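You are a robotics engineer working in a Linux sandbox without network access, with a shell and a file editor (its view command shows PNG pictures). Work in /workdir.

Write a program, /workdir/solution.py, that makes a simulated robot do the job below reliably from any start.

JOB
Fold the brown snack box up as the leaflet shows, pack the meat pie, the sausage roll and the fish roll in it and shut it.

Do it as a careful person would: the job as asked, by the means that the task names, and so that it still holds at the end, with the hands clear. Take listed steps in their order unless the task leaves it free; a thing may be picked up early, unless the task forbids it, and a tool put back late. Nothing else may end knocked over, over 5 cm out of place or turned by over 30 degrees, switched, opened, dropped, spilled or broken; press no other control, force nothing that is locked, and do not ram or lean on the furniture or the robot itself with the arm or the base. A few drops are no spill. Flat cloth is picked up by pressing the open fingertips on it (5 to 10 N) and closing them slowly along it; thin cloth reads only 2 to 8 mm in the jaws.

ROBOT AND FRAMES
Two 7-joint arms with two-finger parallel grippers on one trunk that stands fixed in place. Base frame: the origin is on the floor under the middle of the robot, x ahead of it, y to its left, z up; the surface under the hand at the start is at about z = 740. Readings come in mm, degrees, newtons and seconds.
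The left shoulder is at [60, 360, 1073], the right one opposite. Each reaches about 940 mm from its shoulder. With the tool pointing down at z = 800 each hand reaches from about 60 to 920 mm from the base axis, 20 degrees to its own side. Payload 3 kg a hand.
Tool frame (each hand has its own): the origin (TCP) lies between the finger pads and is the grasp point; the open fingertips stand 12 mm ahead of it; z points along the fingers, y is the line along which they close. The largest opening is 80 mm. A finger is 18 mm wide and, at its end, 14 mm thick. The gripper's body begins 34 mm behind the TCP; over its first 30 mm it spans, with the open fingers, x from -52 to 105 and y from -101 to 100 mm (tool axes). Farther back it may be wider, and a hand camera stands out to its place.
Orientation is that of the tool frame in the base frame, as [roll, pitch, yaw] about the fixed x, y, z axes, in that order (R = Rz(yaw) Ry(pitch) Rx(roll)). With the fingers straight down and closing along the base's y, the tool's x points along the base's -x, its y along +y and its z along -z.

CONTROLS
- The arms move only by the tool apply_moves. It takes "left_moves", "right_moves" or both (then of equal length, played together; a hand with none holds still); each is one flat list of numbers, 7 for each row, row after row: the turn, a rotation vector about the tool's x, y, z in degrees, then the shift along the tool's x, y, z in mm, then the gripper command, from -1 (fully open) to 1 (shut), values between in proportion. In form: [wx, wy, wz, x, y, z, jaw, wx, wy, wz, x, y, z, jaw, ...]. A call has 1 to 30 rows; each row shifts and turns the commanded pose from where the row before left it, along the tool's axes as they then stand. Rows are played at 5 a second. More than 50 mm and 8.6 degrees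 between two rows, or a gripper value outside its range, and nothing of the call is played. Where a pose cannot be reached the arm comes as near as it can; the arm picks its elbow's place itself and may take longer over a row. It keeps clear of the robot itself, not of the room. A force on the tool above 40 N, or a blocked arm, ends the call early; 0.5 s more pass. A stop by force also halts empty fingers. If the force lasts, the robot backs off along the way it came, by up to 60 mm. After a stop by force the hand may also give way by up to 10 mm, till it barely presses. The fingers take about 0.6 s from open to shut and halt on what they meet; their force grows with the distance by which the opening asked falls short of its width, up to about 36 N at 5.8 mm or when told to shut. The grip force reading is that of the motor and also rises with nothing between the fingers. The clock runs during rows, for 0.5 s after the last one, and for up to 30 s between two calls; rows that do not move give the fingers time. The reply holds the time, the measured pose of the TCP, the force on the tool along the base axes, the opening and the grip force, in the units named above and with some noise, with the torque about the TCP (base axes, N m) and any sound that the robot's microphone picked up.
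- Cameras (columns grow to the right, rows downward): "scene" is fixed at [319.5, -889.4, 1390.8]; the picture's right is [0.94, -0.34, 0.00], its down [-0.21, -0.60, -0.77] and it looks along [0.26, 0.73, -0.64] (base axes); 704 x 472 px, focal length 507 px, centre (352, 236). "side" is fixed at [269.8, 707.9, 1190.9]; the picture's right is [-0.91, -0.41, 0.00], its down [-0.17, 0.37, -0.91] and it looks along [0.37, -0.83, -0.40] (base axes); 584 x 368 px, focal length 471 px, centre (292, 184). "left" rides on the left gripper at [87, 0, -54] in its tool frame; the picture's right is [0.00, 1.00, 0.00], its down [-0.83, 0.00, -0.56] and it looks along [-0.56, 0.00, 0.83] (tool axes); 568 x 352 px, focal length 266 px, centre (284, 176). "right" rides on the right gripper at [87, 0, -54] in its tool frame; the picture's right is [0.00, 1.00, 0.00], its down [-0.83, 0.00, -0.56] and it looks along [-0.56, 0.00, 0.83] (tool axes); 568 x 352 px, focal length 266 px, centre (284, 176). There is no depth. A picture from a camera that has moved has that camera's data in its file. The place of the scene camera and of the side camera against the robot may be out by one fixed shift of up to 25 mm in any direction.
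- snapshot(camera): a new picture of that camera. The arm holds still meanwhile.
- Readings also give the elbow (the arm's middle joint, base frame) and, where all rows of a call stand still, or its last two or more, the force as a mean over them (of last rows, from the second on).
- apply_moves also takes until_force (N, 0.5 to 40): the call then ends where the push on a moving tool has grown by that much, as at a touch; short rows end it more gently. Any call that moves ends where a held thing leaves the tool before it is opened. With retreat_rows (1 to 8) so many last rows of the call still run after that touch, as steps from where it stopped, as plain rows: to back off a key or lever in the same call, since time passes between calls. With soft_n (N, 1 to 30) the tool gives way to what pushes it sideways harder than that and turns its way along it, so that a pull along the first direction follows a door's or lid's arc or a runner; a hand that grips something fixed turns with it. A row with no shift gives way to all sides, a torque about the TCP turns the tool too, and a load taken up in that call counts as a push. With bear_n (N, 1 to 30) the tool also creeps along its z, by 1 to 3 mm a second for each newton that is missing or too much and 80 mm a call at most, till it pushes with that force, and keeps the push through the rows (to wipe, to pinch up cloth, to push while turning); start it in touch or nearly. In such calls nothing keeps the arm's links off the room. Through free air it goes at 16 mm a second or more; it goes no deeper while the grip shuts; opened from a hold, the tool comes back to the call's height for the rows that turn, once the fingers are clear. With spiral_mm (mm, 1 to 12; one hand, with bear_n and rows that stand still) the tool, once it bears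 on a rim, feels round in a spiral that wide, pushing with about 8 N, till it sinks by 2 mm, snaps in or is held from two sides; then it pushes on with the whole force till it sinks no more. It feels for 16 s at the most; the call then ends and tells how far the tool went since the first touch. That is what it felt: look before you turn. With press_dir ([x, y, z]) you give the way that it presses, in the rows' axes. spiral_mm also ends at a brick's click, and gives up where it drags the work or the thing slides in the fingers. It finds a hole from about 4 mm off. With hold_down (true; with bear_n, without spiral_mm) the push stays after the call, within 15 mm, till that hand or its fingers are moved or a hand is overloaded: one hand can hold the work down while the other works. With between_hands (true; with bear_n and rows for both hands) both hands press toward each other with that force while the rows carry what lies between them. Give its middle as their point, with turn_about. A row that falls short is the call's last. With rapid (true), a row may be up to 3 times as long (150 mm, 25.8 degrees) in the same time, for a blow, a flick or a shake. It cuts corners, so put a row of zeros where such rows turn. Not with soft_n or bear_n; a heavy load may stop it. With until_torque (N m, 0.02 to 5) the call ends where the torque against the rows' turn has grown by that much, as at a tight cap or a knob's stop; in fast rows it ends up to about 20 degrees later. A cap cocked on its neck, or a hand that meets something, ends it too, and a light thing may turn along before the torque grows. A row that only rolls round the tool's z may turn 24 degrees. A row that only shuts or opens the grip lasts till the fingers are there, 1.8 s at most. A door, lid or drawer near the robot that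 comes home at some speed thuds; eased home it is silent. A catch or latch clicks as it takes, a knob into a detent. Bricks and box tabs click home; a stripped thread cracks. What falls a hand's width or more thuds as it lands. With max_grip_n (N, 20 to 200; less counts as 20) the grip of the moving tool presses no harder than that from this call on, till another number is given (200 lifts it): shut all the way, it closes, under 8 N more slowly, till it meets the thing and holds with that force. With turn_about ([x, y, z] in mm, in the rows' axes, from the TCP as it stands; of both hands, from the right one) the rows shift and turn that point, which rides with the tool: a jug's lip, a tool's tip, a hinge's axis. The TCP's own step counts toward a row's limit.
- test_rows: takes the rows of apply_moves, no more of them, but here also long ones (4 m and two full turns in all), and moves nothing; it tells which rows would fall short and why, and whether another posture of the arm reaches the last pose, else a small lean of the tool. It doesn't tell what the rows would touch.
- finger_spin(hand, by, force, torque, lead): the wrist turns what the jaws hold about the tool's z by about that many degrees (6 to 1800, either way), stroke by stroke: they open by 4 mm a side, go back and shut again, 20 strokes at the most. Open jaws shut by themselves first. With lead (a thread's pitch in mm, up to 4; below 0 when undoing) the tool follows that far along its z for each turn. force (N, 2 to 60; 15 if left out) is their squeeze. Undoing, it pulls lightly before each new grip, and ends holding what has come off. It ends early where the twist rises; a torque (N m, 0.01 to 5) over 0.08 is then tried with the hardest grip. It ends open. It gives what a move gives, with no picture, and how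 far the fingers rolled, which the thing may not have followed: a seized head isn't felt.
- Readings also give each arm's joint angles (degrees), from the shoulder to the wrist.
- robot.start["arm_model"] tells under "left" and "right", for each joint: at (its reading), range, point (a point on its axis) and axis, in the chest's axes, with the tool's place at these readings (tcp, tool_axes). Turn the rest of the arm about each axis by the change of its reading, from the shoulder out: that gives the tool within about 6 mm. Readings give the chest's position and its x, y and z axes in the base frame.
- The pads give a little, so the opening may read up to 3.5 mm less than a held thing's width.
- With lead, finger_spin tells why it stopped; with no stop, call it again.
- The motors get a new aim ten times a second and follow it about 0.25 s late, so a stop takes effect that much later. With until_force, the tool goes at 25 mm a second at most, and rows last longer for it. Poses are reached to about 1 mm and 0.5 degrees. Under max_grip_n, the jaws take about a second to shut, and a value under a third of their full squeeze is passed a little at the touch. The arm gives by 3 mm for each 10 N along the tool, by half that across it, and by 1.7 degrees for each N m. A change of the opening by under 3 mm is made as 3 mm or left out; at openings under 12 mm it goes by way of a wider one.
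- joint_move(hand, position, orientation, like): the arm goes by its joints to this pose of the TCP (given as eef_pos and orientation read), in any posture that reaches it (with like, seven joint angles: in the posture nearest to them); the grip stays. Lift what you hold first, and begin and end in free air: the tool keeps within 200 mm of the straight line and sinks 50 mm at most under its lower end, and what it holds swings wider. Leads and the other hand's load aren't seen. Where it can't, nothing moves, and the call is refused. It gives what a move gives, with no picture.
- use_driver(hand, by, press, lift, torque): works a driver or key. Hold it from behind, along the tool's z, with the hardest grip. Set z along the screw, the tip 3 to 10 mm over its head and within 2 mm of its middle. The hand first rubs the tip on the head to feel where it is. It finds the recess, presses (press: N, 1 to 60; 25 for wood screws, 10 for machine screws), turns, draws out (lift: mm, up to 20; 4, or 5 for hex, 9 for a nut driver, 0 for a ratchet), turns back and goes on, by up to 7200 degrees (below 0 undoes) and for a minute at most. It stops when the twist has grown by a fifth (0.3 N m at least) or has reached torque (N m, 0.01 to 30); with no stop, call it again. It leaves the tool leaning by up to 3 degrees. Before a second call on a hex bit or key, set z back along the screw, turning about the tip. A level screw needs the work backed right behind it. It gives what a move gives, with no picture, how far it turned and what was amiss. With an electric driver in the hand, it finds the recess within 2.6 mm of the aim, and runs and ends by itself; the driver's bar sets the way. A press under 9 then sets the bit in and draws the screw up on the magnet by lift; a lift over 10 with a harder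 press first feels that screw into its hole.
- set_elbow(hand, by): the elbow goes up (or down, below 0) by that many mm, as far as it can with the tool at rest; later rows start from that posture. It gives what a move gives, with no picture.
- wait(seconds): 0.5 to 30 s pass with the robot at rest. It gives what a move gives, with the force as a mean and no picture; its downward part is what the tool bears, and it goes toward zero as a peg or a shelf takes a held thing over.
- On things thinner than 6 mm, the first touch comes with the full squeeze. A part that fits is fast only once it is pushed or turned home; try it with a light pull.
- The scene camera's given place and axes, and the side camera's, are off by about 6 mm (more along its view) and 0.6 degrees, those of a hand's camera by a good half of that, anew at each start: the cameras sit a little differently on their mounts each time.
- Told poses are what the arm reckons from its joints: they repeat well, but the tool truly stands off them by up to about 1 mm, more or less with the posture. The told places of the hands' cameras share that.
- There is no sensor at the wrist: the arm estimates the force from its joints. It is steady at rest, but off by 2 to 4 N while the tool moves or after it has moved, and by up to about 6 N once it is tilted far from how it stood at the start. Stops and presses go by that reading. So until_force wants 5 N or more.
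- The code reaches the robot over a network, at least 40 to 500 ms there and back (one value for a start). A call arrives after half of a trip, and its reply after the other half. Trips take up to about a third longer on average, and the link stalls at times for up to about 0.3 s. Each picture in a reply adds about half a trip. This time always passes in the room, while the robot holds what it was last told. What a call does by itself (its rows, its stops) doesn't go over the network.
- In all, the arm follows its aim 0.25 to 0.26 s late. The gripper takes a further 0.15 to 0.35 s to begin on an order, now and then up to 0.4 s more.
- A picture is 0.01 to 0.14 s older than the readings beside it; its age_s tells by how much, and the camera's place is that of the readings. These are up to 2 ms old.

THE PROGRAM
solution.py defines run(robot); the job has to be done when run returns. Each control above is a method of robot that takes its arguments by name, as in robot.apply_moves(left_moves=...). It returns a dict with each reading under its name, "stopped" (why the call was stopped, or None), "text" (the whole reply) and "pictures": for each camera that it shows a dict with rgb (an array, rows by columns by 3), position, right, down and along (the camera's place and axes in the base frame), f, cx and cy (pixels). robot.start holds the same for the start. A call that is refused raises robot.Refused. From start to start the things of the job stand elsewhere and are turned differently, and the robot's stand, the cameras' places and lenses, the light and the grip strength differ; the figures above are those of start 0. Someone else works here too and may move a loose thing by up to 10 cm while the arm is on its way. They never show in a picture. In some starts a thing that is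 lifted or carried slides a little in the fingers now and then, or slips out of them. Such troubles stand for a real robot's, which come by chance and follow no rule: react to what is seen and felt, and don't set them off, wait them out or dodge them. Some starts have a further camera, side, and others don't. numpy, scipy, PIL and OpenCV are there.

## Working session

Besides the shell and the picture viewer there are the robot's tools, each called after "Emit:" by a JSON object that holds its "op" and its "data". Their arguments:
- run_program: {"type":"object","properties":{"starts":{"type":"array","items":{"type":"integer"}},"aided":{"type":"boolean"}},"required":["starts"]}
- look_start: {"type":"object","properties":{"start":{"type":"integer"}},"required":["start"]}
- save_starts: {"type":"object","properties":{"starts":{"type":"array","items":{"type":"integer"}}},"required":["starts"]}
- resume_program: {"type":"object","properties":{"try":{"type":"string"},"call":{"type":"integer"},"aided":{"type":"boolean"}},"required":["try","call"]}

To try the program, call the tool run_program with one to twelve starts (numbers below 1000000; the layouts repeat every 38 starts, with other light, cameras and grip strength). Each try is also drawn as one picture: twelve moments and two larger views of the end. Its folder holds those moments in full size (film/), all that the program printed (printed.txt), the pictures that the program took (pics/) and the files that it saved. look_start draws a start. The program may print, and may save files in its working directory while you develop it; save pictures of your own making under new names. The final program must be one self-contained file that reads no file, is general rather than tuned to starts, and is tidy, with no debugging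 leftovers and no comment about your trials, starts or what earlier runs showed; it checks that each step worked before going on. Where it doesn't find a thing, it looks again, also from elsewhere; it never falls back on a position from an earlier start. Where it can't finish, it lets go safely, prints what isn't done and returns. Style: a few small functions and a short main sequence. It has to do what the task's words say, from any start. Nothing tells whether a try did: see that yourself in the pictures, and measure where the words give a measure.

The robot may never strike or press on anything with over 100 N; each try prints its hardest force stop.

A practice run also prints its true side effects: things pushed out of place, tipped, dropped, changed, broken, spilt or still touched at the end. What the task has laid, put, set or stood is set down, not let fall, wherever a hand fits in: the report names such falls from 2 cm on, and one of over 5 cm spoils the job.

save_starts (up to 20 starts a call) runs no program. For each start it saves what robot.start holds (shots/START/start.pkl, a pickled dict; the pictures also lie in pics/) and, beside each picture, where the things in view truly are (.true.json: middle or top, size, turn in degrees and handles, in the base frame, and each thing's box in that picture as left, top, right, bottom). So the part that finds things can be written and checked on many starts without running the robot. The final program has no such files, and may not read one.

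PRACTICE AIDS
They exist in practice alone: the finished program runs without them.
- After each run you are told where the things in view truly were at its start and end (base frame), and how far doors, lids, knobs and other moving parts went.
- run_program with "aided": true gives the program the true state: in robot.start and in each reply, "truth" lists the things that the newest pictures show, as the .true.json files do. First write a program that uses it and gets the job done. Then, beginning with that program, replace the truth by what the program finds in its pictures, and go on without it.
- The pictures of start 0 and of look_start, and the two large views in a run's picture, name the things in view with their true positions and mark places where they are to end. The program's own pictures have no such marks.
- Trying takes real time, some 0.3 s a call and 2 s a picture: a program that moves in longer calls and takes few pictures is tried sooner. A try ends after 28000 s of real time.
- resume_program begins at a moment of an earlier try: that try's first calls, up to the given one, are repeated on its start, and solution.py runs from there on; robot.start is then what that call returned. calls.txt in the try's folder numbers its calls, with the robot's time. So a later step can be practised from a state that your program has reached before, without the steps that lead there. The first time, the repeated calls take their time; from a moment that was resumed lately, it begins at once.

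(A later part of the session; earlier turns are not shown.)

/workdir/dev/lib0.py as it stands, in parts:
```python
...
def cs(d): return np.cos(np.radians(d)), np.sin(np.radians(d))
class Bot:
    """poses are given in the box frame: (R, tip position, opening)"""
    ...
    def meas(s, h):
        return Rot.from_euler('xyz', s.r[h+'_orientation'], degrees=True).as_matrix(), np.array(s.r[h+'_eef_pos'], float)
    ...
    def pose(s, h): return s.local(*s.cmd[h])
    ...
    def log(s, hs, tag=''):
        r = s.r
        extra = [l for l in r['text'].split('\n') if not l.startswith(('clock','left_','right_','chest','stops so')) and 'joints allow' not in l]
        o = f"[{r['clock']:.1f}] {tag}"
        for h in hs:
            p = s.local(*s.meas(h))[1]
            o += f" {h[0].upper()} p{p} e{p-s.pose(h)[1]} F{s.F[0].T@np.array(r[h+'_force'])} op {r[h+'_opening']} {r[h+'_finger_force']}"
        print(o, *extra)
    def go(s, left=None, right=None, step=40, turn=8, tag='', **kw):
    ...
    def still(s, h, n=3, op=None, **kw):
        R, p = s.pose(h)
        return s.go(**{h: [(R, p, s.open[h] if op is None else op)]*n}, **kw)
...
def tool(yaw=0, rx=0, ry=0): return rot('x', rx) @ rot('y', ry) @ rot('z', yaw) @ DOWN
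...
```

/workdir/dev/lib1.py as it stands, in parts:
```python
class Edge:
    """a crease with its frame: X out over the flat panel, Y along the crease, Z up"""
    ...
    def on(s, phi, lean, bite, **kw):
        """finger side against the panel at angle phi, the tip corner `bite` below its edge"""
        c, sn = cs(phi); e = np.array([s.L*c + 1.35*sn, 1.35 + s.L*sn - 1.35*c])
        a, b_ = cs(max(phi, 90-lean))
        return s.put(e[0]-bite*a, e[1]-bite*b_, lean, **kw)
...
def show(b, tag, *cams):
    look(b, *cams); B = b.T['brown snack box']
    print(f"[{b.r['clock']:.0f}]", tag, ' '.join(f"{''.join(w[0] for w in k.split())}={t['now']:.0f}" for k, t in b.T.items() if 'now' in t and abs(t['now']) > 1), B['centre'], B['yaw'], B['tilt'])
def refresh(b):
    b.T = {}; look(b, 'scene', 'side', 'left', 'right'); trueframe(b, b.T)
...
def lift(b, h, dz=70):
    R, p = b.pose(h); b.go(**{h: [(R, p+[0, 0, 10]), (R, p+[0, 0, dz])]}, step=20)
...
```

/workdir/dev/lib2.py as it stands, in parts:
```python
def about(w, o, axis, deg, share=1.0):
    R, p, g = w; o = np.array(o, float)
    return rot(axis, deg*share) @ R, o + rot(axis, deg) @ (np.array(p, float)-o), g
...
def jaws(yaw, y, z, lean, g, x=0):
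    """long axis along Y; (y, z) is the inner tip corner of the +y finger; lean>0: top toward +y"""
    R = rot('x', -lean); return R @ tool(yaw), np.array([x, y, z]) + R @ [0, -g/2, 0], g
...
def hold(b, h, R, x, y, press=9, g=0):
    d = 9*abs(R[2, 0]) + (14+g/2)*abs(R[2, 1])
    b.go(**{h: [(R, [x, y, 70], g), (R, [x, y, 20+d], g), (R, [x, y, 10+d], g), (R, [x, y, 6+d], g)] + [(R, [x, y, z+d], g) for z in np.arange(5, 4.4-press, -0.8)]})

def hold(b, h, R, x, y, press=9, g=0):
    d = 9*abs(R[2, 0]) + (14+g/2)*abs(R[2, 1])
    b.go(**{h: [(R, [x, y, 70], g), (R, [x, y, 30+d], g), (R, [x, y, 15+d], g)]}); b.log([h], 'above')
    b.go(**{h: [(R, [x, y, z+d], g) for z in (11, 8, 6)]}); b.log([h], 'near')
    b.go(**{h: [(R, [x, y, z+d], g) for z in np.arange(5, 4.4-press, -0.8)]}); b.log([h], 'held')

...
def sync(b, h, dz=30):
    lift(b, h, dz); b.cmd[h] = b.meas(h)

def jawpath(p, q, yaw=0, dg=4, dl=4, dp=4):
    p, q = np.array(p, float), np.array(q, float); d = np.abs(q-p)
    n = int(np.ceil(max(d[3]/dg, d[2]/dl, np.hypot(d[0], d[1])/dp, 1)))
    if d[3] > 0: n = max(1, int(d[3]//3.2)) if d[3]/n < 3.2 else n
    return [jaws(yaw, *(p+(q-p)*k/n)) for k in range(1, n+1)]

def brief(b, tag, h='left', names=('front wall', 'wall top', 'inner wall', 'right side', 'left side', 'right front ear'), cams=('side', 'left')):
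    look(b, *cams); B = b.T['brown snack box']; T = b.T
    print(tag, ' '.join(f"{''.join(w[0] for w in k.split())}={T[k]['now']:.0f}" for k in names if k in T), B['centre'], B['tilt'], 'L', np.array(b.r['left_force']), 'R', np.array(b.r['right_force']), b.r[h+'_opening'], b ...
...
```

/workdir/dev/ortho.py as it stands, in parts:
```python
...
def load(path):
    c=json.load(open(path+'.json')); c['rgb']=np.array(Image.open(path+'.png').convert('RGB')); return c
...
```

```bash
cd /workdir; cat runs/047_start18/printed.txt | cut -c1-260; ls runs/047_start18 runs/047_start18/pics | head -80; cat dev/mont.py
```

```text
frame [ 491.7 -110.7] 2.2
[265.7] held R p[   0.1 -229.9    4.8] e[0.1 0.1 5.4] F[-2.6  0.8 15.3] op 0.0 20.2
(96, 42, 25, 80) fw=90 wt=70 iw=-1 rs=83 ls=82 rfe=104 [492.0, -111.0, 742.0] 0 L [ 3.   5.3 -0.3] R [-1.8 -0.1 14.7] 80.1 0.8
(97, 42, 42, 80) fw=90 wt=69 iw=-1 rs=83 ls=83 rfe=101 [492.0, -111.0, 742.0] 0 L [1.  2.7 0.3] R [-2.3 -0.9 14.9] 80.1 0.6
(97, 42, 42, 48) fw=89 wt=67 iw=-1 rs=84 ls=84 rfe=96 [492.0, -112.0, 742.0] 0 L [2.5 2.  0.5] R [-1.2 -1.3 14.3] 48.3 1.0
(97, 39, 12, 40) fw=90 wt=98 iw=6 rs=90 ls=90 rfe=93 [492.0, -112.0, 741.0] 0 L [-0.4  1.6  2.1] R [-2.1 -2.5 14.8] 40.0 0.8
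(97, 32, 0, 33) fw=90 wt=99 iw=29 rs=90 ls=90 rfe=92 [492.0, -112.0, 741.0] 0 L [-0.4  2.6  8.1] R [-2.7 -2.9 14.9] 33.5 2.0
[280.7]  L p[ 0.7 84.4 29.8] e[0.7 0.4 3.8] F[ 2.1 -1.2  0.1] op 25.2 4.5 stopped in row 2 (left hand): the held thing left the tool; the commanded pose is now the measured one
(97, 26, 0, 26) fw=90 wt=99 iw=48 rs=90 ls=90 rfe=90 [492.0, -111.0, 741.0] 0 L [0.1 3.3 8.8] R [-0.8 -0.8 14.2] 25.2 4.4
(97, 22, 0, 18) fw=90 wt=98 iw=59 rs=90 ls=90 rfe=90 [493.0, -112.0, 741.0] 0 L [-0.3  2.1 13.7] R [ 0.  -1.9 13.7] 19.7 7.9
(98, 20, 0, 11) fw=90 wt=98 iw=61 rs=90 ls=90 rfe=90 [493.0, -112.0, 741.0] 0 L [ 2.9 -5.6 13. ] R [-0.1 -1.5 14. ] 19.0 26.3
(98, 20, 0, 7) fw=89 wt=97 iw=63 rs=90 ls=90 rfe=90 [493.0, -112.0, 741.0] 0 L [ 1.6 -8.4 11.8] R [-0.1 -1.6 13.8] 18.4 25.0
shut fw=89 wt=96 iw=64 rs=90 ls=90 rfe=90 [493.0, -112.0, 741.0] 0 L [ 1.5 -7.9 12.6] R [ 0.  -1.5 13.9] 18.4 24.6
open fw=89 wt=97 iw=52 rs=90 ls=90 rfe=90 [493.0, -112.0, 742.0] 0 L [-0.8 -1.2  0.5] R [-0.3 -1.5 14. ] 30.6 1.3
frame [ 492.4 -111.5] 2.1
[294] end iw=33 wt=79 fw=52 rfe=85 lfe=85 llw=1 bw=-1 rs=87 ls=87 [492.0, -111.0, 742.0] -178.0 0
runs/047_start18:
calls.txt
film
film.png
pics
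printed.txt
solution.py

runs/047_start18/pics:
169_right.json
169_right.png
170_scene.json
170_scene.png
171_side.json
171_side.png
172_left.json
172_left.png
173_right.json
173_right.png
178_side.json
178_side.png
179_left.json
179_left.png
181_side.json
181_side.png
182_left.json
182_left.png
185_side.json
185_side.png
186_left.json
186_left.png
188_side.json
188_side.png
189_left.json
189_left.png
191_side.json
191_side.png
192_left.json
192_left.png
195_side.json
195_side.png
196_left.json
196_left.png
198_side.json
198_side.png
199_left.json
199_left.png
201_side.json
201_side.png
202_left.json
202_left.png
204_side.json
204_side.png
205_left.json
205_left.png
207_side.json
207_side.png
208_left.json
208_left.png
211_side.json
211_side.png
212_left.json
212_left.png
215_scene.json
215_scene.png
216_side.json
216_side.png
217_left.json
217_left.png
218_right.json
218_right.png
import sys,glob
from PIL import Image, ImageDraw
# usage: mont.py run pattern cols scale [first last] [crop l t r b]
run=sorted(glob.glob('/workdir/runs/*'))[-1] if sys.argv[1]=='-' else glob.glob(f'/workdir/runs/{sys.argv[1]}*')[0]
fs=sorted(f for f in glob.glob(f'{run}/pics/*.png') if any(p in f.split('/')[-1] for p in sys.argv[2].split(',')))
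if sys.argv[2]=='film': fs=sorted(glob.glob(f'{run}/film/*.png'))
cols=int(sys.argv[3]); sc=float(sys.argv[4])
if len(sys.argv)>6: fs=fs[int(sys.argv[5]):(int(sys.argv[6]) or None)]
ims=[]
for f in fs:
    im=Image.open(f).convert('RGB')
    if len(sys.argv)>7: im=im.crop(tuple(int(v) for v in sys.argv[7:11]))
    im=im.resize((int(im.width*sc),int(im.height*sc)),Image.LANCZOS); ImageDraw.Draw(im).text((2,2),f.split('/')[-1],fill=(255,255,0)); ims.append(im)
w=max(i.width for i in ims); h=max(i.height for i in ims)
W=Image.new('RGB',(w*cols,h*((len(ims)+cols-1)//cols)))
for i,im in enumerate(ims): W.paste(im,((i%cols)*w,(i//cols)*h))
W.save('/workdir/dev/t.png'); print(run,len(ims),W.size)
```

```bash
cd /workdir; cat runs/040_start18/printed.txt | cut -c1-260; python - <<'E'
import json
d=json.load(open('shots/18/pics/000_scene.true.json')) if False else None
import glob
f=glob.glob('shots/18/**/*scene*.true.json',recursive=True)[0]
d=json.load(open(f))
for t in d['things']: print(t)
E
```

```text
frame [ 490.4 -112.4] 1.0
[254.3] held R p[   0.2 -229.3    4.8] e[0.2 0.7 6.2] F[-3.8 -0.  16.2] op 0.0 21.1
up fw=88 wt=-0 iw=50 rs=84 rfe=89 [492.0, -114.0, 741.0] 0 F [0.8 4.  9.8] 5.8 25.9 R [-0.7 -5.1 14.8]
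rest fw=48 wt=-0 iw=78 rs=84 rfe=82 [492.0, -114.0, 742.0] 0 F [ 0.3 -1.1 -0.9] 30.3 0.1 R [-1.1 -5.  14.8]
frame [ 491.9 -113.7] 1.0
(118, 42, 20, 80) fw=66 wt=-0 iw=78 rs=83 ls=82 rfe=85 [492.0, -114.0, 742.0] 0 F [ 1.5  2.9 -1. ] 80.1 0.0 R [-0.7 -3.9 15.1]
(96, 42, 25, 80) fw=91 wt=-0 iw=78 rs=82 ls=81 rfe=94 [492.0, -114.0, 742.0] 0 F [1.6 6.1 0. ] 80.1 0.2 R [-1.4 -5.2 15.1]
(97, 42, 42, 80) fw=90 wt=-0 iw=78 rs=82 ls=81 rfe=90 [492.0, -114.0, 742.0] 0 F [ 1.6  2.8 -1.3] 80.1 0.0 R [-1.  -5.  15.1]
(97, 42, 42, 44) fw=90 wt=-0 iw=78 rs=82 ls=81 rfe=90 [492.0, -114.0, 742.0] 0 F [1.9 2.1 0.6] 44.4 0.9 R [-0.7 -5.2 15. ]
(97, 41, 25, 40) fw=90 wt=3 iw=100 rs=82 ls=81 rfe=90 [492.0, -114.0, 743.0] 1 F [2.2 4.6 1.2] 38.2 2.2 R [-0.7 -4.7 14.8]
(97, 39, 12, 36) fw=90 wt=5 iw=108 rs=82 ls=81 rfe=91 [492.0, -114.0, 741.0] 0 F [-1.   4.1  6.1] 36.0 2.0 R [ 0.1 -4.4 14.4]
(97, 32, 0, 29) fw=90 wt=12 iw=112 rs=83 ls=83 rfe=91 [492.0, -114.0, 741.0] 0 F [-5.2  7.6 21.9] 33.0 9.1 R [ 0.6 -5.2 13.7]
(97, 24, 0, 22) fw=90 wt=16 iw=115 rs=84 ls=84 rfe=90 [492.0, -114.0, 741.0] 0 F [-5.5  3.1 31.6] 30.8 21.1 R [ 1.3 -5.  13. ]
(97, 20, 0, 14) fw=90 wt=29 iw=117 rs=85 ls=85 rfe=90 [492.0, -114.0, 741.0] 0 F [-2.7 -2.9 24.4] 26.0 20.3 R [ 0.6 -5.1 13.7]
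(98, 20, 0, 7) fw=90 wt=39 iw=120 rs=86 ls=86 rfe=90 [493.0, -114.0, 742.0] 0 F [  0.4 -10.9  15.1] 20.7 22.7 R [ 0.4 -3.6 13.6]
shut fw=91 wt=57 iw=122 rs=88 ls=88 rfe=90 [493.0, -114.0, 742.0] 0 F [ 1.5 -3.   8.6] 9.0 20.0 R [ 0.  -4.2 14.3]
open fw=90 wt=42 iw=119 rs=88 ls=88 rfe=90 [492.0, -114.0, 742.0] 0 F [ 0.1 -3.3  1.9] 30.3 0.8 R [-0.3 -3.9 14.6]
frame [ 492.4 -113.5] 0.9
[300] end iw=84 wt=27 fw=52 rfe=85 lfe=84 llw=1 rs=87 ls=86 [492.0, -113.0, 742.0] -179.0 0
{'name': 'brown snack box', 'centre': [546.0, -108.0, 741.0], 'size': [183.0, 193.0, 3.0], 'yaw': 180.0, 'tilt': 0, 'foot_top_z': [740.0, 743.0], 'box': [277, 232, 400, 328]}
{'name': 'meat pie', 'centre': [449.0, 214.0, 753.0], 'size': [112.0, 57.0, 26.0], 'yaw': 61.0, 'tilt': 0, 'foot_top_z': [740.0, 766.0], 'box': [211, 193, 237, 228]}
{'name': 'brown snack box inside', 'top': [546.0, -110.0, 743.0], 'size': [156.0, 156.0], 'yaw': 180.0}
{'name': 'sausage roll', 'centre': [597.0, 192.0, 753.0], 'size': [105.0, 38.0, 27.0], 'yaw': 77.0, 'tilt': 0, 'foot_top_z': [740.0, 767.0], 'box': [269, 172, 296, 205]}
{'name': 'fish roll', 'centre': [654.0, 291.0, 752.0], 'size': [115.0, 30.0, 25.0], 'yaw': 3.0, 'tilt': 0, 'foot_top_z': [740.0, 765.0], 'box': [259, 147, 294, 172]}
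{'name': 'brown snack box right side', 'centre': [428.0, -107.0, 741.0], 'moves': 'turns', 'axis': [0.01, 1.0, 0.0], 'pivot': [455.0, -107.0, 741.0], 'now': 0.0, 'shut_open': [90.0, 0.0], 'box': [257, 269, 328, 340]}
{'name': 'brown snack box front wall', 'centre': [547.0, 15.0, 741.0], 'moves': 'turns', 'axis': [1.0, -0.01, 0.0], 'pivot': [547.0, -11.0, 741.0], 'now': -0.0, 'shut_open': [90.0, 0.0], 'box': [264, 219, 346, 268]}
{'name': 'brown snack box right front ear', 'centre': [429.0, 15.0, 741.0], 'handles': [[433.0, 38.0, 741.0]], 'moves': 'turns', 'axis': [1.0, -0.01, 0.0], 'pivot': [428.0, -14.0, 741.0], 'now': -0.0, 'shut_open': [90.0, 0.0], 'box': [248, 253, 277, 280]}
{'name': 'brown snack box back wall', 'centre': [545.0, -231.0, 741.0], 'moves': 'turns', 'axis': [-1.0, 0.01, 0.0], 'pivot': [545.0, -204.0, 741.0], 'now': -0.0, 'shut_open': [90.0, 0.0], 'box': [329, 285, 417, 346]}
{'name': 'brown snack box inner wall', 'centre': [547.0, 75.0, 741.0], 'handles': [[547.0, 93.0, 741.0]], 'moves': 'turns', 'axis': [1.0, -0.01, 0.0], 'pivot': [547.0, 49.0, 741.0], 'now': -0.0, 'shut_open': [90.0, 0.0], 'box': [254, 206, 330, 251]}
{'name': 'brown snack box wall top', 'centre': [547.0, 45.0, 741.0], 'moves': 'turns', 'axis': [1.0, -0.01, 0.0], 'pivot': [547.0, 42.0, 741.0], 'now': -0.0, 'shut_open': [90.0, 0.0], 'box': [264, 218, 332, 253]}
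{'name': 'brown snack box left side', 'centre': [664.0, -109.0, 741.0], 'moves': 'turns', 'axis': [-0.01, -1.0, 0.0], 'pivot': [638.0, -108.0, 741.0], 'now': 0.0, 'shut_open': [90.0, 0.0], 'box': [348, 223, 419, 285]}
{'name': 'brown snack box right back ear', 'centre': [427.0, -230.0, 741.0], 'handles': [[431.0, -252.0, 741.0]], 'moves': 'turns', 'axis': [-1.0, 0.01, 0.0], 'pivot': [427.0, -200.0, 741.0], 'now': 0.0, 'shut_open': [90.0, 0.0], 'box': [307, 327, 344, 358]}
{'name': 'brown snack box left front ear', 'centre': [665.0, 14.0, 741.0], 'handles': [[655.0, 37.0, 741.0]], 'moves': 'turns', 'axis': [1.0, -0.01, 0.0], 'pivot': [665.0, -15.0, 741.0], 'now': -0.0, 'shut_open': [90.0, 0.0], 'box': [333, 211, 365, 233]}
{'name': 'brown snack box left back ear', 'centre': [663.0, -231.0, 741.0], 'handles': [[653.0, -254.0, 741.0]], 'moves': 'turns', 'axis': [-1.0, 0.01, 0.0], 'pivot': [664.0, -202.0, 741.0], 'now': 0.0, 'shut_open': [90.0, 0.0], 'box': [401, 274, 433, 302]}
{'name': 'brown snack box lid', 'centre': [544.0, -349.0, 741.0], 'moves': 'turns', 'axis': [-1.0, 0.01, 0.0], 'pivot': [545.0, -257.0, 741.0], 'now': 0.0, 'shut_open': [90.0, 0.0], 'box': [347, 302, 479, 415]}
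```

```bash
cd /workdir; python dev/mont.py 047 left 3 0.8 3 12
```

```text
/workdir/runs/047_start18 9 (1362, 843)
```

View /workdir/dev/t.png

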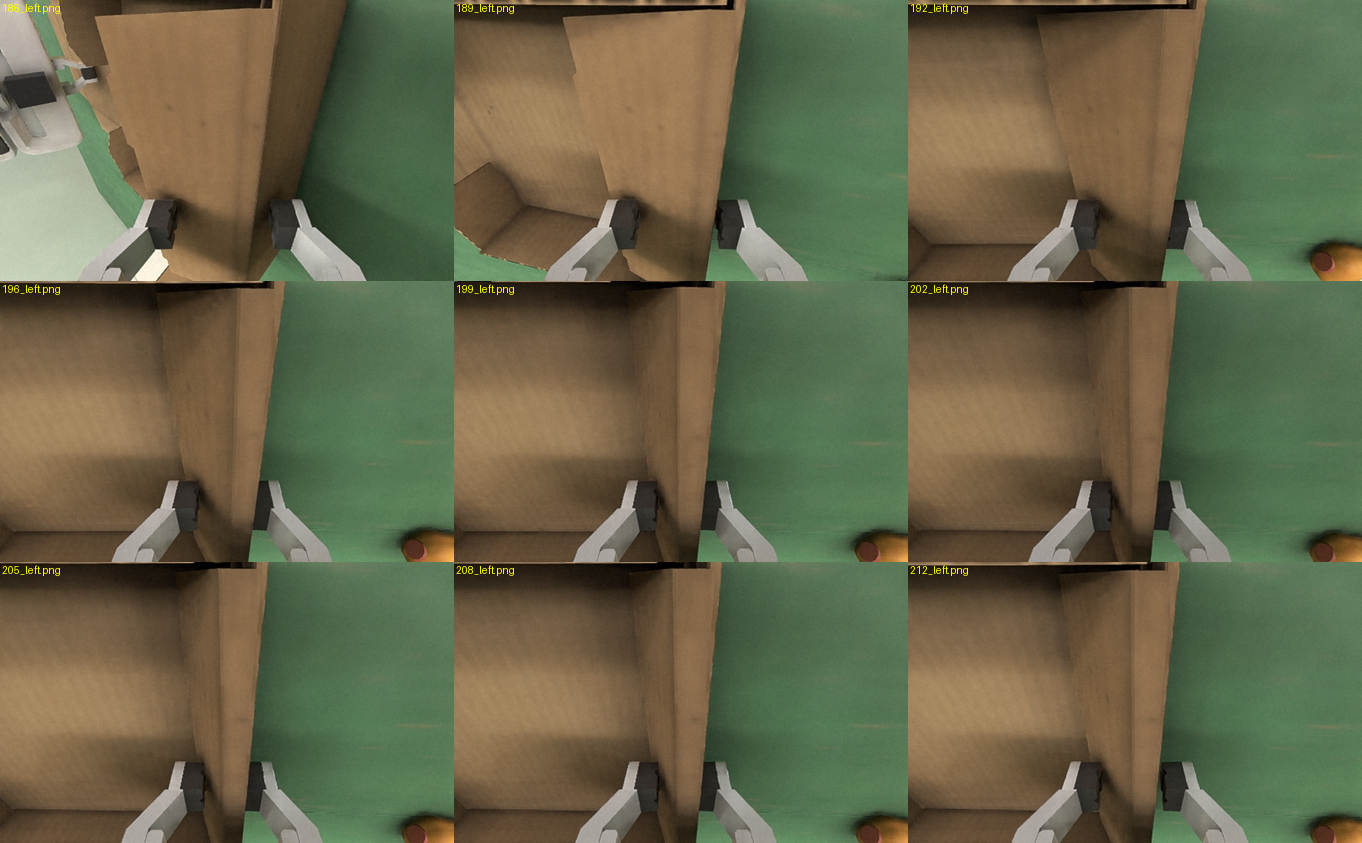

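```bash
cd /workdir; cat > dev/e19.py <<'E'
def roll2(b):
    sync(b, 'right', 10); hold(b, 'right', tool(90, rx=10), 0, -230, press=7)
    b.go(left=[jaws(0, 150, 100, 15, 80), jaws(0, 150, 60, 20, 80), jaws(0, 142, 39, 20, 80)])
    last = (142, 39, 20, 80)
    for p in ((96, 42, 25, 80), (97, 42, 42, 80), (97, 42, 42, 48), (97, 39, 12, 40), (97, 32, 0, 36), (97, 13, 0, 36), (97, 13, 0, 26), (97.5, 14, 0, 18), (98, 15, 0, 11), (98, 15, 0, 7)):
        b.go(left=jawpath(last, p), step=8); last = p
        if p[1] < 35: brief(b, str(p), cams=('left','side'))
    b.still('left', 5, op=0); brief(b, 'shut')
    b.still('left', 4, op=30); brief(b, 'open'); lift(b, 'left', 80)
    lift(b, 'right', 100); refresh(b); show(b, 'end')
def run(robot):
    b = Bot(robot); refresh(b)
    roll2(b)
E
cat dev/lib0.py dev/lib1.py dev/lib2.py dev/e19.py > solution.py
```

```text
(no output)
```

Emit:
{"op": "resume_program", "data": {"try": "046_start18", "call": 136, "aided": true}}

```text
start 18: the program ran to its end; ended at 294 s after 41 calls; force stops 0; side effects: none; picture: runs/048_start18/film.png
truly, at the start (base frame, mm): brown snack box middle [546.0, -108.0, 741.0], turned 180.0 degrees; meat pie middle [449.0, 214.0, 753.0], turned 61.0 degrees; brown snack box inside top [546.0, -110.0, 743.0], turned 180.0 degrees; sausage roll middle [597.0, 192.0, 753.0], turned 77.0 degrees; fish roll middle [654.0, 291.0, 752.0], turned 3.0 degrees; brown snack box right side middle [428.0, -107.0, 741.0], turned to 0.0 degrees (shut 90.0, open 0.0); brown snack box front wall middle [547.0, 15.0, 741.0], turned to -0.0 degrees (shut 90.0, open 0.0); brown snack box right front ear middle [429.0, 15.0, 741.0], turned to -0.0 degrees (shut 90.0, open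 0.0); brown snack box back wall middle [545.0, -231.0, 741.0], turned to -0.0 degrees (shut 90.0, open 0.0); brown snack box inner wall middle [547.0, 75.0, 741.0], turned to -0.0 degrees (shut 90.0, open 0.0); brown snack box wall top middle [547.0, 45.0, 741.0], turned to -0.0 degrees (shut 90.0, open 0.0); brown snack box left side middle [664.0, -109.0, 741.0], turned to 0.0 degrees (shut 90.0, open 0.0); brown snack box right back ear middle [427.0, -230.0, 741.0], turned to 0.0 degrees (shut 90.0, open 0.0); brown snack box left front ear middle [665.0, 14.0, 741.0], turned to -0.0 degrees (shut 90.0, open 0.0); brown snack box left back ear middle [663.0, -231.0, 741.0], turned to 0.0 degrees (shut 90.0, open 0.0); brown snack box lid middle [544.0, -349.0, 741.0], turned to 0.0 degrees (shut 90.0, open 0.0)
truly, at the end (base frame, mm): brown snack box middle [491.0, -109.0, 742.0], turned -178.0 degrees; meat pie middle [449.0, 214.0, 753.0], turned 61.0 degrees; brown snack box inside top [491.0, -111.0, 743.0], turned -178.0 degrees; sausage roll middle [597.0, 192.0, 753.0], turned 77.0 degrees; fish roll middle [654.0, 291.0, 752.0], turned 3.0 degrees; brown snack box wall top middle [487.0, -15.0, 795.0], turned to 78.5 degrees (shut 90.0, open 0.0); brown snack box inner wall middle [487.0, -24.0, 770.0], turned to 90.2 degrees (shut 90.0, open 0.0); brown snack box front wall middle [487.0, -12.0, 768.0], turned to 88.9 degrees (shut 90.0, open 0.0); brown snack box lid middle [501.0, -351.0, 741.0], turned to 0.0 degrees (shut 90.0, open 0.0); brown snack box left side middle [582.0, -106.0, 768.0], turned to 90.3 degrees (shut 90.0, open 0.0); brown snack box right side middle [399.0, -113.0, 768.0], turned to 90.3 degrees (shut 90.0, open 0.0);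 brown snack box right lid wing middle [393.0, -359.0, 742.0], turned to 0.2 degrees (shut 90.0, open 0.0); brown snack box left lid wing middle [609.0, -350.0, 742.0], turned to 1.2 degrees (shut 90.0, open 0.0); brown snack box back wall middle [496.0, -233.0, 742.0], turned to -0.0 degrees (shut 90.0, open 0.0); brown snack box lid flap middle [506.0, -464.0, 742.0], turned to 0.2 degrees (shut 90.0, open 0.0); brown snack box right back ear middle [432.0, -211.0, 768.0], turned to 79.1 degrees (shut 90.0, open 0.0)
truly, parts that move: brown snack box right side turns from 90 (shut) to 0 (open) degrees: 0 at the start, 0 to 90.5 on the way, 90.3 at the end; brown snack box front wall turns from 90 (shut) to 0 (open) degrees: -0 at the start, -0 to 90.5 on the way, 88.9 at the end; brown snack box right front ear turns from 90 (shut) to 0 (open) degrees: -0 at the start, -0 to 103.4 on the way, 89.6 at the end; brown snack box back wall turns from 90 (shut) to 0 (open) degrees: -0 at the start, -0 to 0.6 on the way, -0 at the end; brown snack box inner wall turns from 90 (shut) to 0 (open) degrees: -0 at the start, -0.9 to 91.2 on the way, 90.2 at the end; brown snack box wall top turns from 90 (shut) to 0 (open) degrees: -0 at the start, -0 to 98.9 on the way, 78.5 at the end; brown snack box left side turns from 90 (shut) to 0 (open) degrees: 0 at the start, 0 to 90.5 on the way, 90.3 at the end; brown snack box right back ear turns from 90 (shut) to 0 (open) degrees: 0 at the start, 0 to 79.1 on the way, 79.1 at the end
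frame [ 491.7 -110.7] 2.2
[265.8] held R p[   0.  -230.6    4.8] e[ 0.  -0.6  5.4] F[-2.8  0.6 12.2] op 0.0 20.2
(97, 32, 0, 36) fw=90 wt=99 iw=26 rs=90 ls=90 rfe=92 [492.0, -112.0, 741.0] 0 L [-0.7  2.2  8.6] R [-0.5 -0.6 12. ] 36.6 1.6
(97, 13, 0, 36) fw=90 wt=98 iw=48 rs=90 ls=90 rfe=91 [492.0, -112.0, 741.0] 0 L [ 1.2 -0.1  3.6] R [-0.1 -1.5 11.4] 36.2 0.3
(97, 13, 0, 26) fw=90 wt=99 iw=59 rs=90 ls=90 rfe=90 [492.0, -112.0, 741.0] 0 L [ 1.4 -3.5  1.6] R [ 0.1 -1.8 11.3] 26.5 2.7
(97.5, 14, 0, 18) fw=89 wt=95 iw=66 rs=90 ls=90 rfe=90 [491.0, -111.0, 742.0] 0 L [ 1.5 -6.2 -0.1] R [ 0.8  1.4 11.6] 23.5 24.4
(98, 15, 0, 11) fw=89 wt=90 iw=73 rs=90 ls=90 rfe=90 [491.0, -109.0, 742.0] 1 L [  2.6 -11.4  -1.3] R [ 0.3  4.4 12. ] 21.9 21.0
(98, 15, 0, 7) fw=89 wt=85 iw=80 rs=90 ls=90 rfe=90 [491.0, -109.0, 743.0] 1 L [  2.4 -12.2  -1.1] R [ 0.5  4.9 12.1] 20.1 21.0
shut fw=89 wt=81 iw=86 rs=90 ls=90 rfe=90 [491.0, -109.0, 742.0] 1 L [  3.9 -11.6  -1.5] R [ 0.4  4.3 11.7] 19.6 20.0
open fw=89 wt=78 iw=91 rs=90 ls=90 rfe=90 [491.0, -109.0, 742.0] 0 L [ 1.1 -1.5 -1. ] R [ 0.4  4.5 12. ] 30.3 0.0
frame [ 490.8 -109.5] 2.4
[294] end wt=78 iw=90 fw=89 rfe=90 ls=90 rs=90 llw=1 rbe=79 [491.0, -109.0, 742.0] -178.0 0
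```

```bash
cd /workdir; tail -32 runs/048_start18/calls.txt | cut -c1-150; python dev/mont.py 048 left,right 3 0.8 -6 0
```

```text
146 274.6 s apply_moves
147 276.1 s apply_moves
148 277.1 s apply_moves
149 277.2 s snapshot
150 277.4 s snapshot
151 279.5 s apply_moves
152 279.6 s snapshot
153 279.8 s snapshot
154 281.6 s apply_moves
155 281.7 s snapshot
156 281.9 s snapshot
157 283.0 s apply_moves
158 283.1 s snapshot
159 283.2 s snapshot
160 284.3 s apply_moves
161 284.4 s snapshot
162 284.6 s snapshot
163 285.5 s apply_moves
164 285.6 s snapshot
165 285.8 s snapshot
166 287.6 s apply_moves
167 287.7 s snapshot
168 287.9 s snapshot
169 290.0 s apply_moves
170 290.1 s snapshot
171 290.3 s snapshot
172 292.0 s apply_moves
173 293.8 s apply_moves
174 293.9 s snapshot
175 294.1 s snapshot
176 294.2 s snapshot
177 294.4 s snapshot
/workdir/runs/048_start18 6 (1362, 562)
```

View /workdir/dev/t.png

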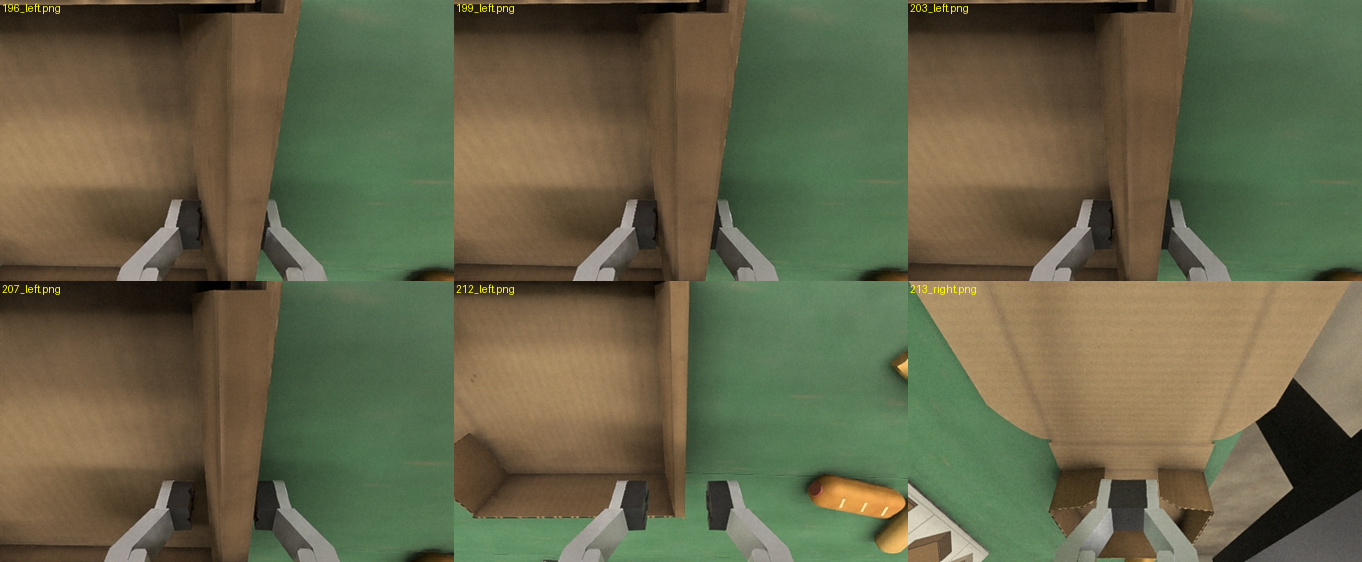

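```bash
cd /workdir; cat > dev/e20.py <<'E'
def run(robot):
    b = Bot(robot); refresh(b); b.verbose = False
    sync(b, 'right', 10); hold(b, 'right', tool(90, rx=10), 0, -230, press=5)
    b.cmd['left'] = b.meas('left'); b.open['left'] = 30
    for k in range(3):
        w = lambda z, lean, g: jaws(0, 98, z, lean, 12)[:2]+(g,)
        b.go(left=[w(13, 0, 34)]*2)
        b.go(left=[w(13, 0, 0)]*5); brief(b, f'shut{k}', cams=('left',)); b.log(['left'])
        b.go(left=[w(13, 0, 0)]*10); brief(b, f'wait{k}', cams=('left',))
    b.still('left', 4, op=30); brief(b, 'open'); lift(b, 'left', 80)
    lift(b, 'right', 100); refresh(b); show(b, 'end')
E
cat dev/lib0.py dev/lib1.py dev/lib2.py dev/e20.py > solution.py
```

```text
(no output)
```

Emit:
{"op": "resume_program", "data": {"try": "048_start18", "call": 171, "aided": true}}

```text
start 18: the program ran to its end; ended at 322 s after 30 calls; force stops 0; side effects: none; picture: runs/049_start18/film.png
truly, at the start (base frame, mm): brown snack box middle [546.0, -108.0, 741.0], turned 180.0 degrees; meat pie middle [449.0, 214.0, 753.0], turned 61.0 degrees; brown snack box inside top [546.0, -110.0, 743.0], turned 180.0 degrees; sausage roll middle [597.0, 192.0, 753.0], turned 77.0 degrees; fish roll middle [654.0, 291.0, 752.0], turned 3.0 degrees; brown snack box right side middle [428.0, -107.0, 741.0], turned to 0.0 degrees (shut 90.0, open 0.0); brown snack box front wall middle [547.0, 15.0, 741.0], turned to -0.0 degrees (shut 90.0, open 0.0); brown snack box right front ear middle [429.0, 15.0, 741.0], turned to -0.0 degrees (shut 90.0, open 0.0); brown snack box back wall middle [545.0, -231.0, 741.0], turned to -0.0 degrees (shut 90.0, open 0.0); brown snack box inner wall middle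 [547.0, 75.0, 741.0], turned to -0.0 degrees (shut 90.0, open 0.0); brown snack box wall top middle [547.0, 45.0, 741.0], turned to -0.0 degrees (shut 90.0, open 0.0); brown snack box left side middle [664.0, -109.0, 741.0], turned to 0.0 degrees (shut 90.0, open 0.0); brown snack box right back ear middle [427.0, -230.0, 741.0], turned to 0.0 degrees (shut 90.0, open 0.0); brown snack box left front ear middle [665.0, 14.0, 741.0], turned to -0.0 degrees (shut 90.0, open 0.0); brown snack box left back ear middle [663.0, -231.0, 741.0], turned to 0.0 degrees (shut 90.0, open 0.0); brown snack box lid middle [544.0, -349.0, 741.0], turned to 0.0 degrees (shut 90.0, open 0.0)
truly, at the end (base frame, mm): brown snack box middle [491.0, -105.0, 742.0], turned -178.0 degrees; meat pie middle [449.0, 214.0, 753.0], turned 61.0 degrees; brown snack box inside top [491.0, -106.0, 743.0], turned -178.0 degrees; sausage roll middle [597.0, 192.0, 753.0], turned 77.0 degrees; fish roll middle [654.0, 291.0, 752.0], turned 3.0 degrees; brown snack box wall top middle [487.0, -11.0, 795.0], turned to 84.8 degrees (shut 90.0, open 0.0); brown snack box inner wall middle [488.0, -15.0, 769.0], turned to 94.3 degrees (shut 90.0, open 0.0); brown snack box front wall middle [487.0, -8.0, 768.0], turned to 89.5 degrees (shut 90.0, open 0.0); brown snack box right front ear middle [425.0, -14.0, 768.0], turned to 89.6 degrees (shut 90.0, open 0.0); brown snack box lid middle [501.0, -346.0, 741.0], turned to 0.0 degrees (shut 90.0, open 0.0); brown snack box left side middle [583.0, -101.0, 768.0], turned to 90.0 degrees (shut 90.0, open 0.0); brown snack box right side middle [400.0, -108.0, 768.0], turned to 89.9 degrees (shut 90.0, open 0.0); brown snack box left lid wing middle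 [609.0, -345.0, 742.0], turned to 1.1 degrees (shut 90.0, open 0.0); brown snack box right lid wing middle [393.0, -354.0, 742.0], turned to 0.2 degrees (shut 90.0, open 0.0); brown snack box back wall middle [496.0, -228.0, 742.0], turned to -0.0 degrees (shut 90.0, open 0.0); brown snack box lid flap middle [506.0, -459.0, 742.0], turned to 0.2 degrees (shut 90.0, open 0.0)
truly, parts that move: brown snack box right side turns from 90 (shut) to 0 (open) degrees: 0 at the start, 0 to 90.5 on the way, 89.9 at the end; brown snack box front wall turns from 90 (shut) to 0 (open) degrees: -0 at the start, -0 to 90.5 on the way, 89.5 at the end; brown snack box right front ear turns from 90 (shut) to 0 (open) degrees: -0 at the start, -0 to 103.4 on the way, 89.6 at the end; brown snack box back wall turns from 90 (shut) to 0 (open) degrees: -0 at the start, -0 to 0.6 on the way, -0 at the end; brown snack box inner wall turns from 90 (shut) to 0 (open) degrees: -0 at the start, -0.9 to 109.9 on the way, 94.3 at the end; brown snack box wall top turns from 90 (shut) to 0 (open) degrees: -0 at the start, -0 to 98.9 on the way, 84.8 at the end; brown snack box left side turns from 90 (shut) to 0 (open) degrees: 0 at the start, 0 to 90.5 on the way, 90 at the end; brown snack box right back ear turns from 90 (shut) to 0 (open) degrees: 0 at the start, 0 to 79.1 on the way, 79.1 at the end
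frame [ 490.8 -109.2] 2.4
[295.2] held R p[   0.7 -229.7    4.9] e[0.7 0.3 3.1] F[-1.7  0.5  7.5] op 0.0 20.6
shut0 fw=90 wt=69 iw=110 rs=90 ls=90 rfe=90 [491.0, -105.0, 741.0] 0 L [-1.   4.5  1.5] R [ 0.8 -0.8  6.3] 9.9 26.1
[298.8]  L p[ 1.3 97.6 13.7] e[1.3 5.6 0.7] F[-0.8  4.5  1.5] op 9.9 26.1
wait0 fw=90 wt=71 iw=109 rs=90 ls=90 rfe=90 [491.0, -105.0, 741.0] 0 L [-0.3  3.9  0.9] R [ 0.1 -0.8  8.9] 9.2 25.8
[303.7]  L p[ 1.4 98.  13.9] e[1.4 6.  0.9] F[ 0.1 -0.7 -1.6] op 34.2 0.0 heard: click, click
shut1 fw=90 wt=83 iw=98 rs=90 ls=90 rfe=90 [491.0, -105.0, 742.0] 0 L [-0.3 -0.9 -1.7] R [ 0.  -0.5  9.1] 9.2 25.7
[305.8]  L p[ 1.3 97.9 14.1] e[1.3 5.9 1.1] F[-0.3 -0.9 -1.7] op 9.2 25.7
wait1 fw=90 wt=83 iw=98 rs=90 ls=90 rfe=90 [491.0, -105.0, 742.0] 0 L [ 0.5 -0.9 -1.4] R [-0.2 -0.4  9.4] 9.2 25.6
shut2 fw=90 wt=85 iw=96 rs=90 ls=90 rfe=90 [491.0, -105.0, 742.0] 0 L [-0.8  1.7 -0.5] R [ 0.4 -0.4  8.8] 9.2 26.1
[312.6]  L p[ 1.4 97.6 13.7] e[1.4 5.6 0.7] F[-0.7  1.7 -0.5] op 9.2 26.1
wait2 fw=90 wt=85 iw=96 rs=90 ls=90 rfe=90 [491.0, -105.0, 742.0] 0 L [-0.3  1.8 -0.5] R [ 0.4 -0.4  8.9] 9.2 25.8
open fw=90 wt=85 iw=94 rs=90 ls=90 rfe=90 [491.0, -105.0, 742.0] 0 L [ 0.2  0.6 -1.7] R [ 0.1 -0.7  9.2] 30.3 0.0
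frame [ 491.2 -104.6] 2.3
[321] end wt=85 iw=94 fw=90 rfe=90 ls=90 rs=90 llw=1 lbe=78 [491.0, -105.0, 742.0] -178.0 0
```

```bash
cd /workdir; python -c "
from PIL import Image
for n in ['l002','l004','l007','l009','l011','l014','l016','l018','l021','m_a','m_b','m_c','o014']: print(n, Image.open(f'dev/{n}.png').size)"; tail -3 runs/049_start18/calls.txt; ls runs | head -60 | tr '\n' ' '
```

```text
l002 (1704, 1056)
l004 (1704, 1056)
l007 (1704, 1056)
l009 (1704, 1056)
l011 (1704, 1056)
l014 (1704, 1056)
l016 (1704, 1056)
l018 (1704, 1056)
l021 (1704, 1056)
m_a (2112, 1062)
m_b (2112, 1062)
m_c (2112, 1416)
o014 (1600, 800)
199 321.6 s snapshot
200 321.8 s snapshot
201 322.0 s snapshot
003_start0 004_start0 005_start0 006_start0 007_start0 008_start0 009_start0 010_start0 011_start0 012_start5 013_start5 014_start0 015_start18 016_start18 017_start18 018_start18 019_start18 020_start18 021_start18 022_start18 023_start18 024_start18 025_start18 026_start18 027_start18 028_start18 029_start18 030_start18 031_start18 032_start18 033_start18 034_start18 035_start18 036_start18 037_start18 038_start18 039_start18 040_start18 041_start18 042_start18 043_start18 044_start18 045_start18 046_start18 047_start18 048_start18 049_start18 
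```

View /workdir/dev/l009.png

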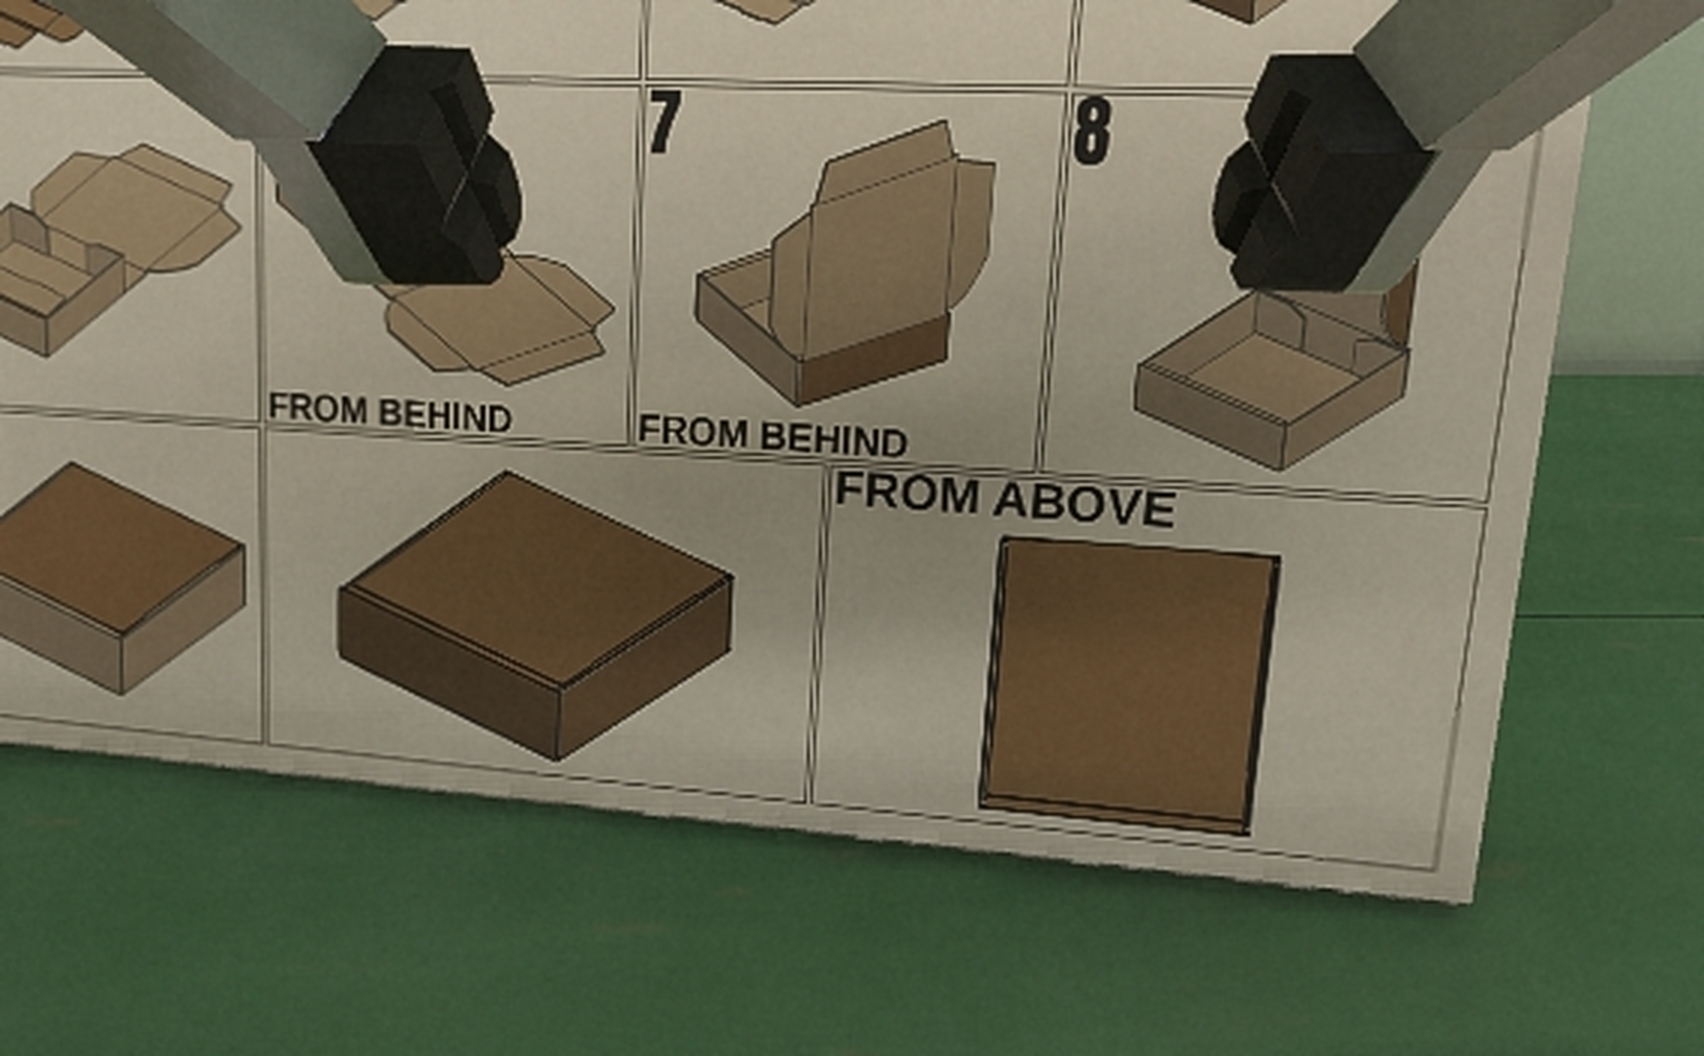

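```bash
cd /workdir; cat >> dev/lib2.py <<'E'

LN = ('back wall', 'lid', 'lid flap', 'right lid wing', 'left lid wing')
def lb(b, tag, h='right', cams=('scene', 'side')): brief(b, tag, h, LN, cams)
def lidpt(al, s, m=0): c, sn = cs(al); return np.array([-96.6-s*c+m*sn, 1.35+s*sn+m*c])
def back_up(b):
    G = (tool(0), np.array([0, 93.1, 17.]), 0); E = Edge(0, -96.6, -90, 90, 280.4)
    R, p, g = E.on(7, 30, 20)
    b.go(left=[(tool(0), [0, 93.1, 90], 36), (tool(0), G[1], 36), G, G], right=[(R, p+[0, -35, 90], 0), (R, p+[0, -35, 3], 0)])
    b.go(left=[about(G, (0, 97.85, 0), 'x', -a) for a in (2, 4, 6, 7.5, 7.5)]); lb(b, 'tilted')
    b.go(right=(R, p, 0), step=8)
    b.go(left=[about(G, (0, 97.85, 0), 'x', -a) for a in (6, 4, 2, 0)]+[(G[0], G[1]-[0, 0, z], 0) for z in (1, 2, 3, 4, 5)]); lb(b, 'down')
    for lo, hi in ((7, 15), (15, 25), (25, 50), (50, 92)):
        b.go(right=[E.on(a, 30, 20) for a in np.linspace(lo, hi, int((hi-lo)/2.5)+1)[1:]]); lb(b, f'a{hi}')
    b.still('right', 10)
    b.go(right=[E.on(a, 30, 20) for a in range(88, 38, -5)]); lb(b, 'rest')
def flap(b, a0=50):
    def G(al, ph, g=0, up=0):
        y, z = lidpt(al, 236) + (24+up)*np.array([-cs(al+ph)[0], cs(al+ph)[1]])
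        return tool(0, rx=90-al-ph), np.array([0, y, z]), g
    R, p = b.pose('right')
    b.go(right=[(R, p+[0, -20, 70], 80), G(a0, 0, 80, 60), G(a0, 0, 80), G(a0, 0), G(a0, 0)]); lb(b, 'gripped')
    for lo, hi in ((0, .25), (.25, .6), (.6, 1)):
        b.go(right=[G(a0-(a0-8)*t, 122*t) for t in np.arange(lo, hi+.001, .025)[1:]]); lb(b, f't{hi}')
    b.still('right', 12)
    b.go(right=[G(8, ph) for ph in range(115, 70, -8)]+[G(8, 75, 50)]*3); lb(b, 'open')
    b.go(right=[G(8, 75, 50, 60), (tool(0), [0, -330, 220], 50)]); lb(b, 'rest')
E
cat > dev/e21.py <<'E'
def run(robot):
    b = Bot(robot); refresh(b)
    back_up(b); flap(b)
E
cat dev/lib0.py dev/lib1.py dev/lib2.py dev/e21.py > solution.py
```

```text
(no output)
```

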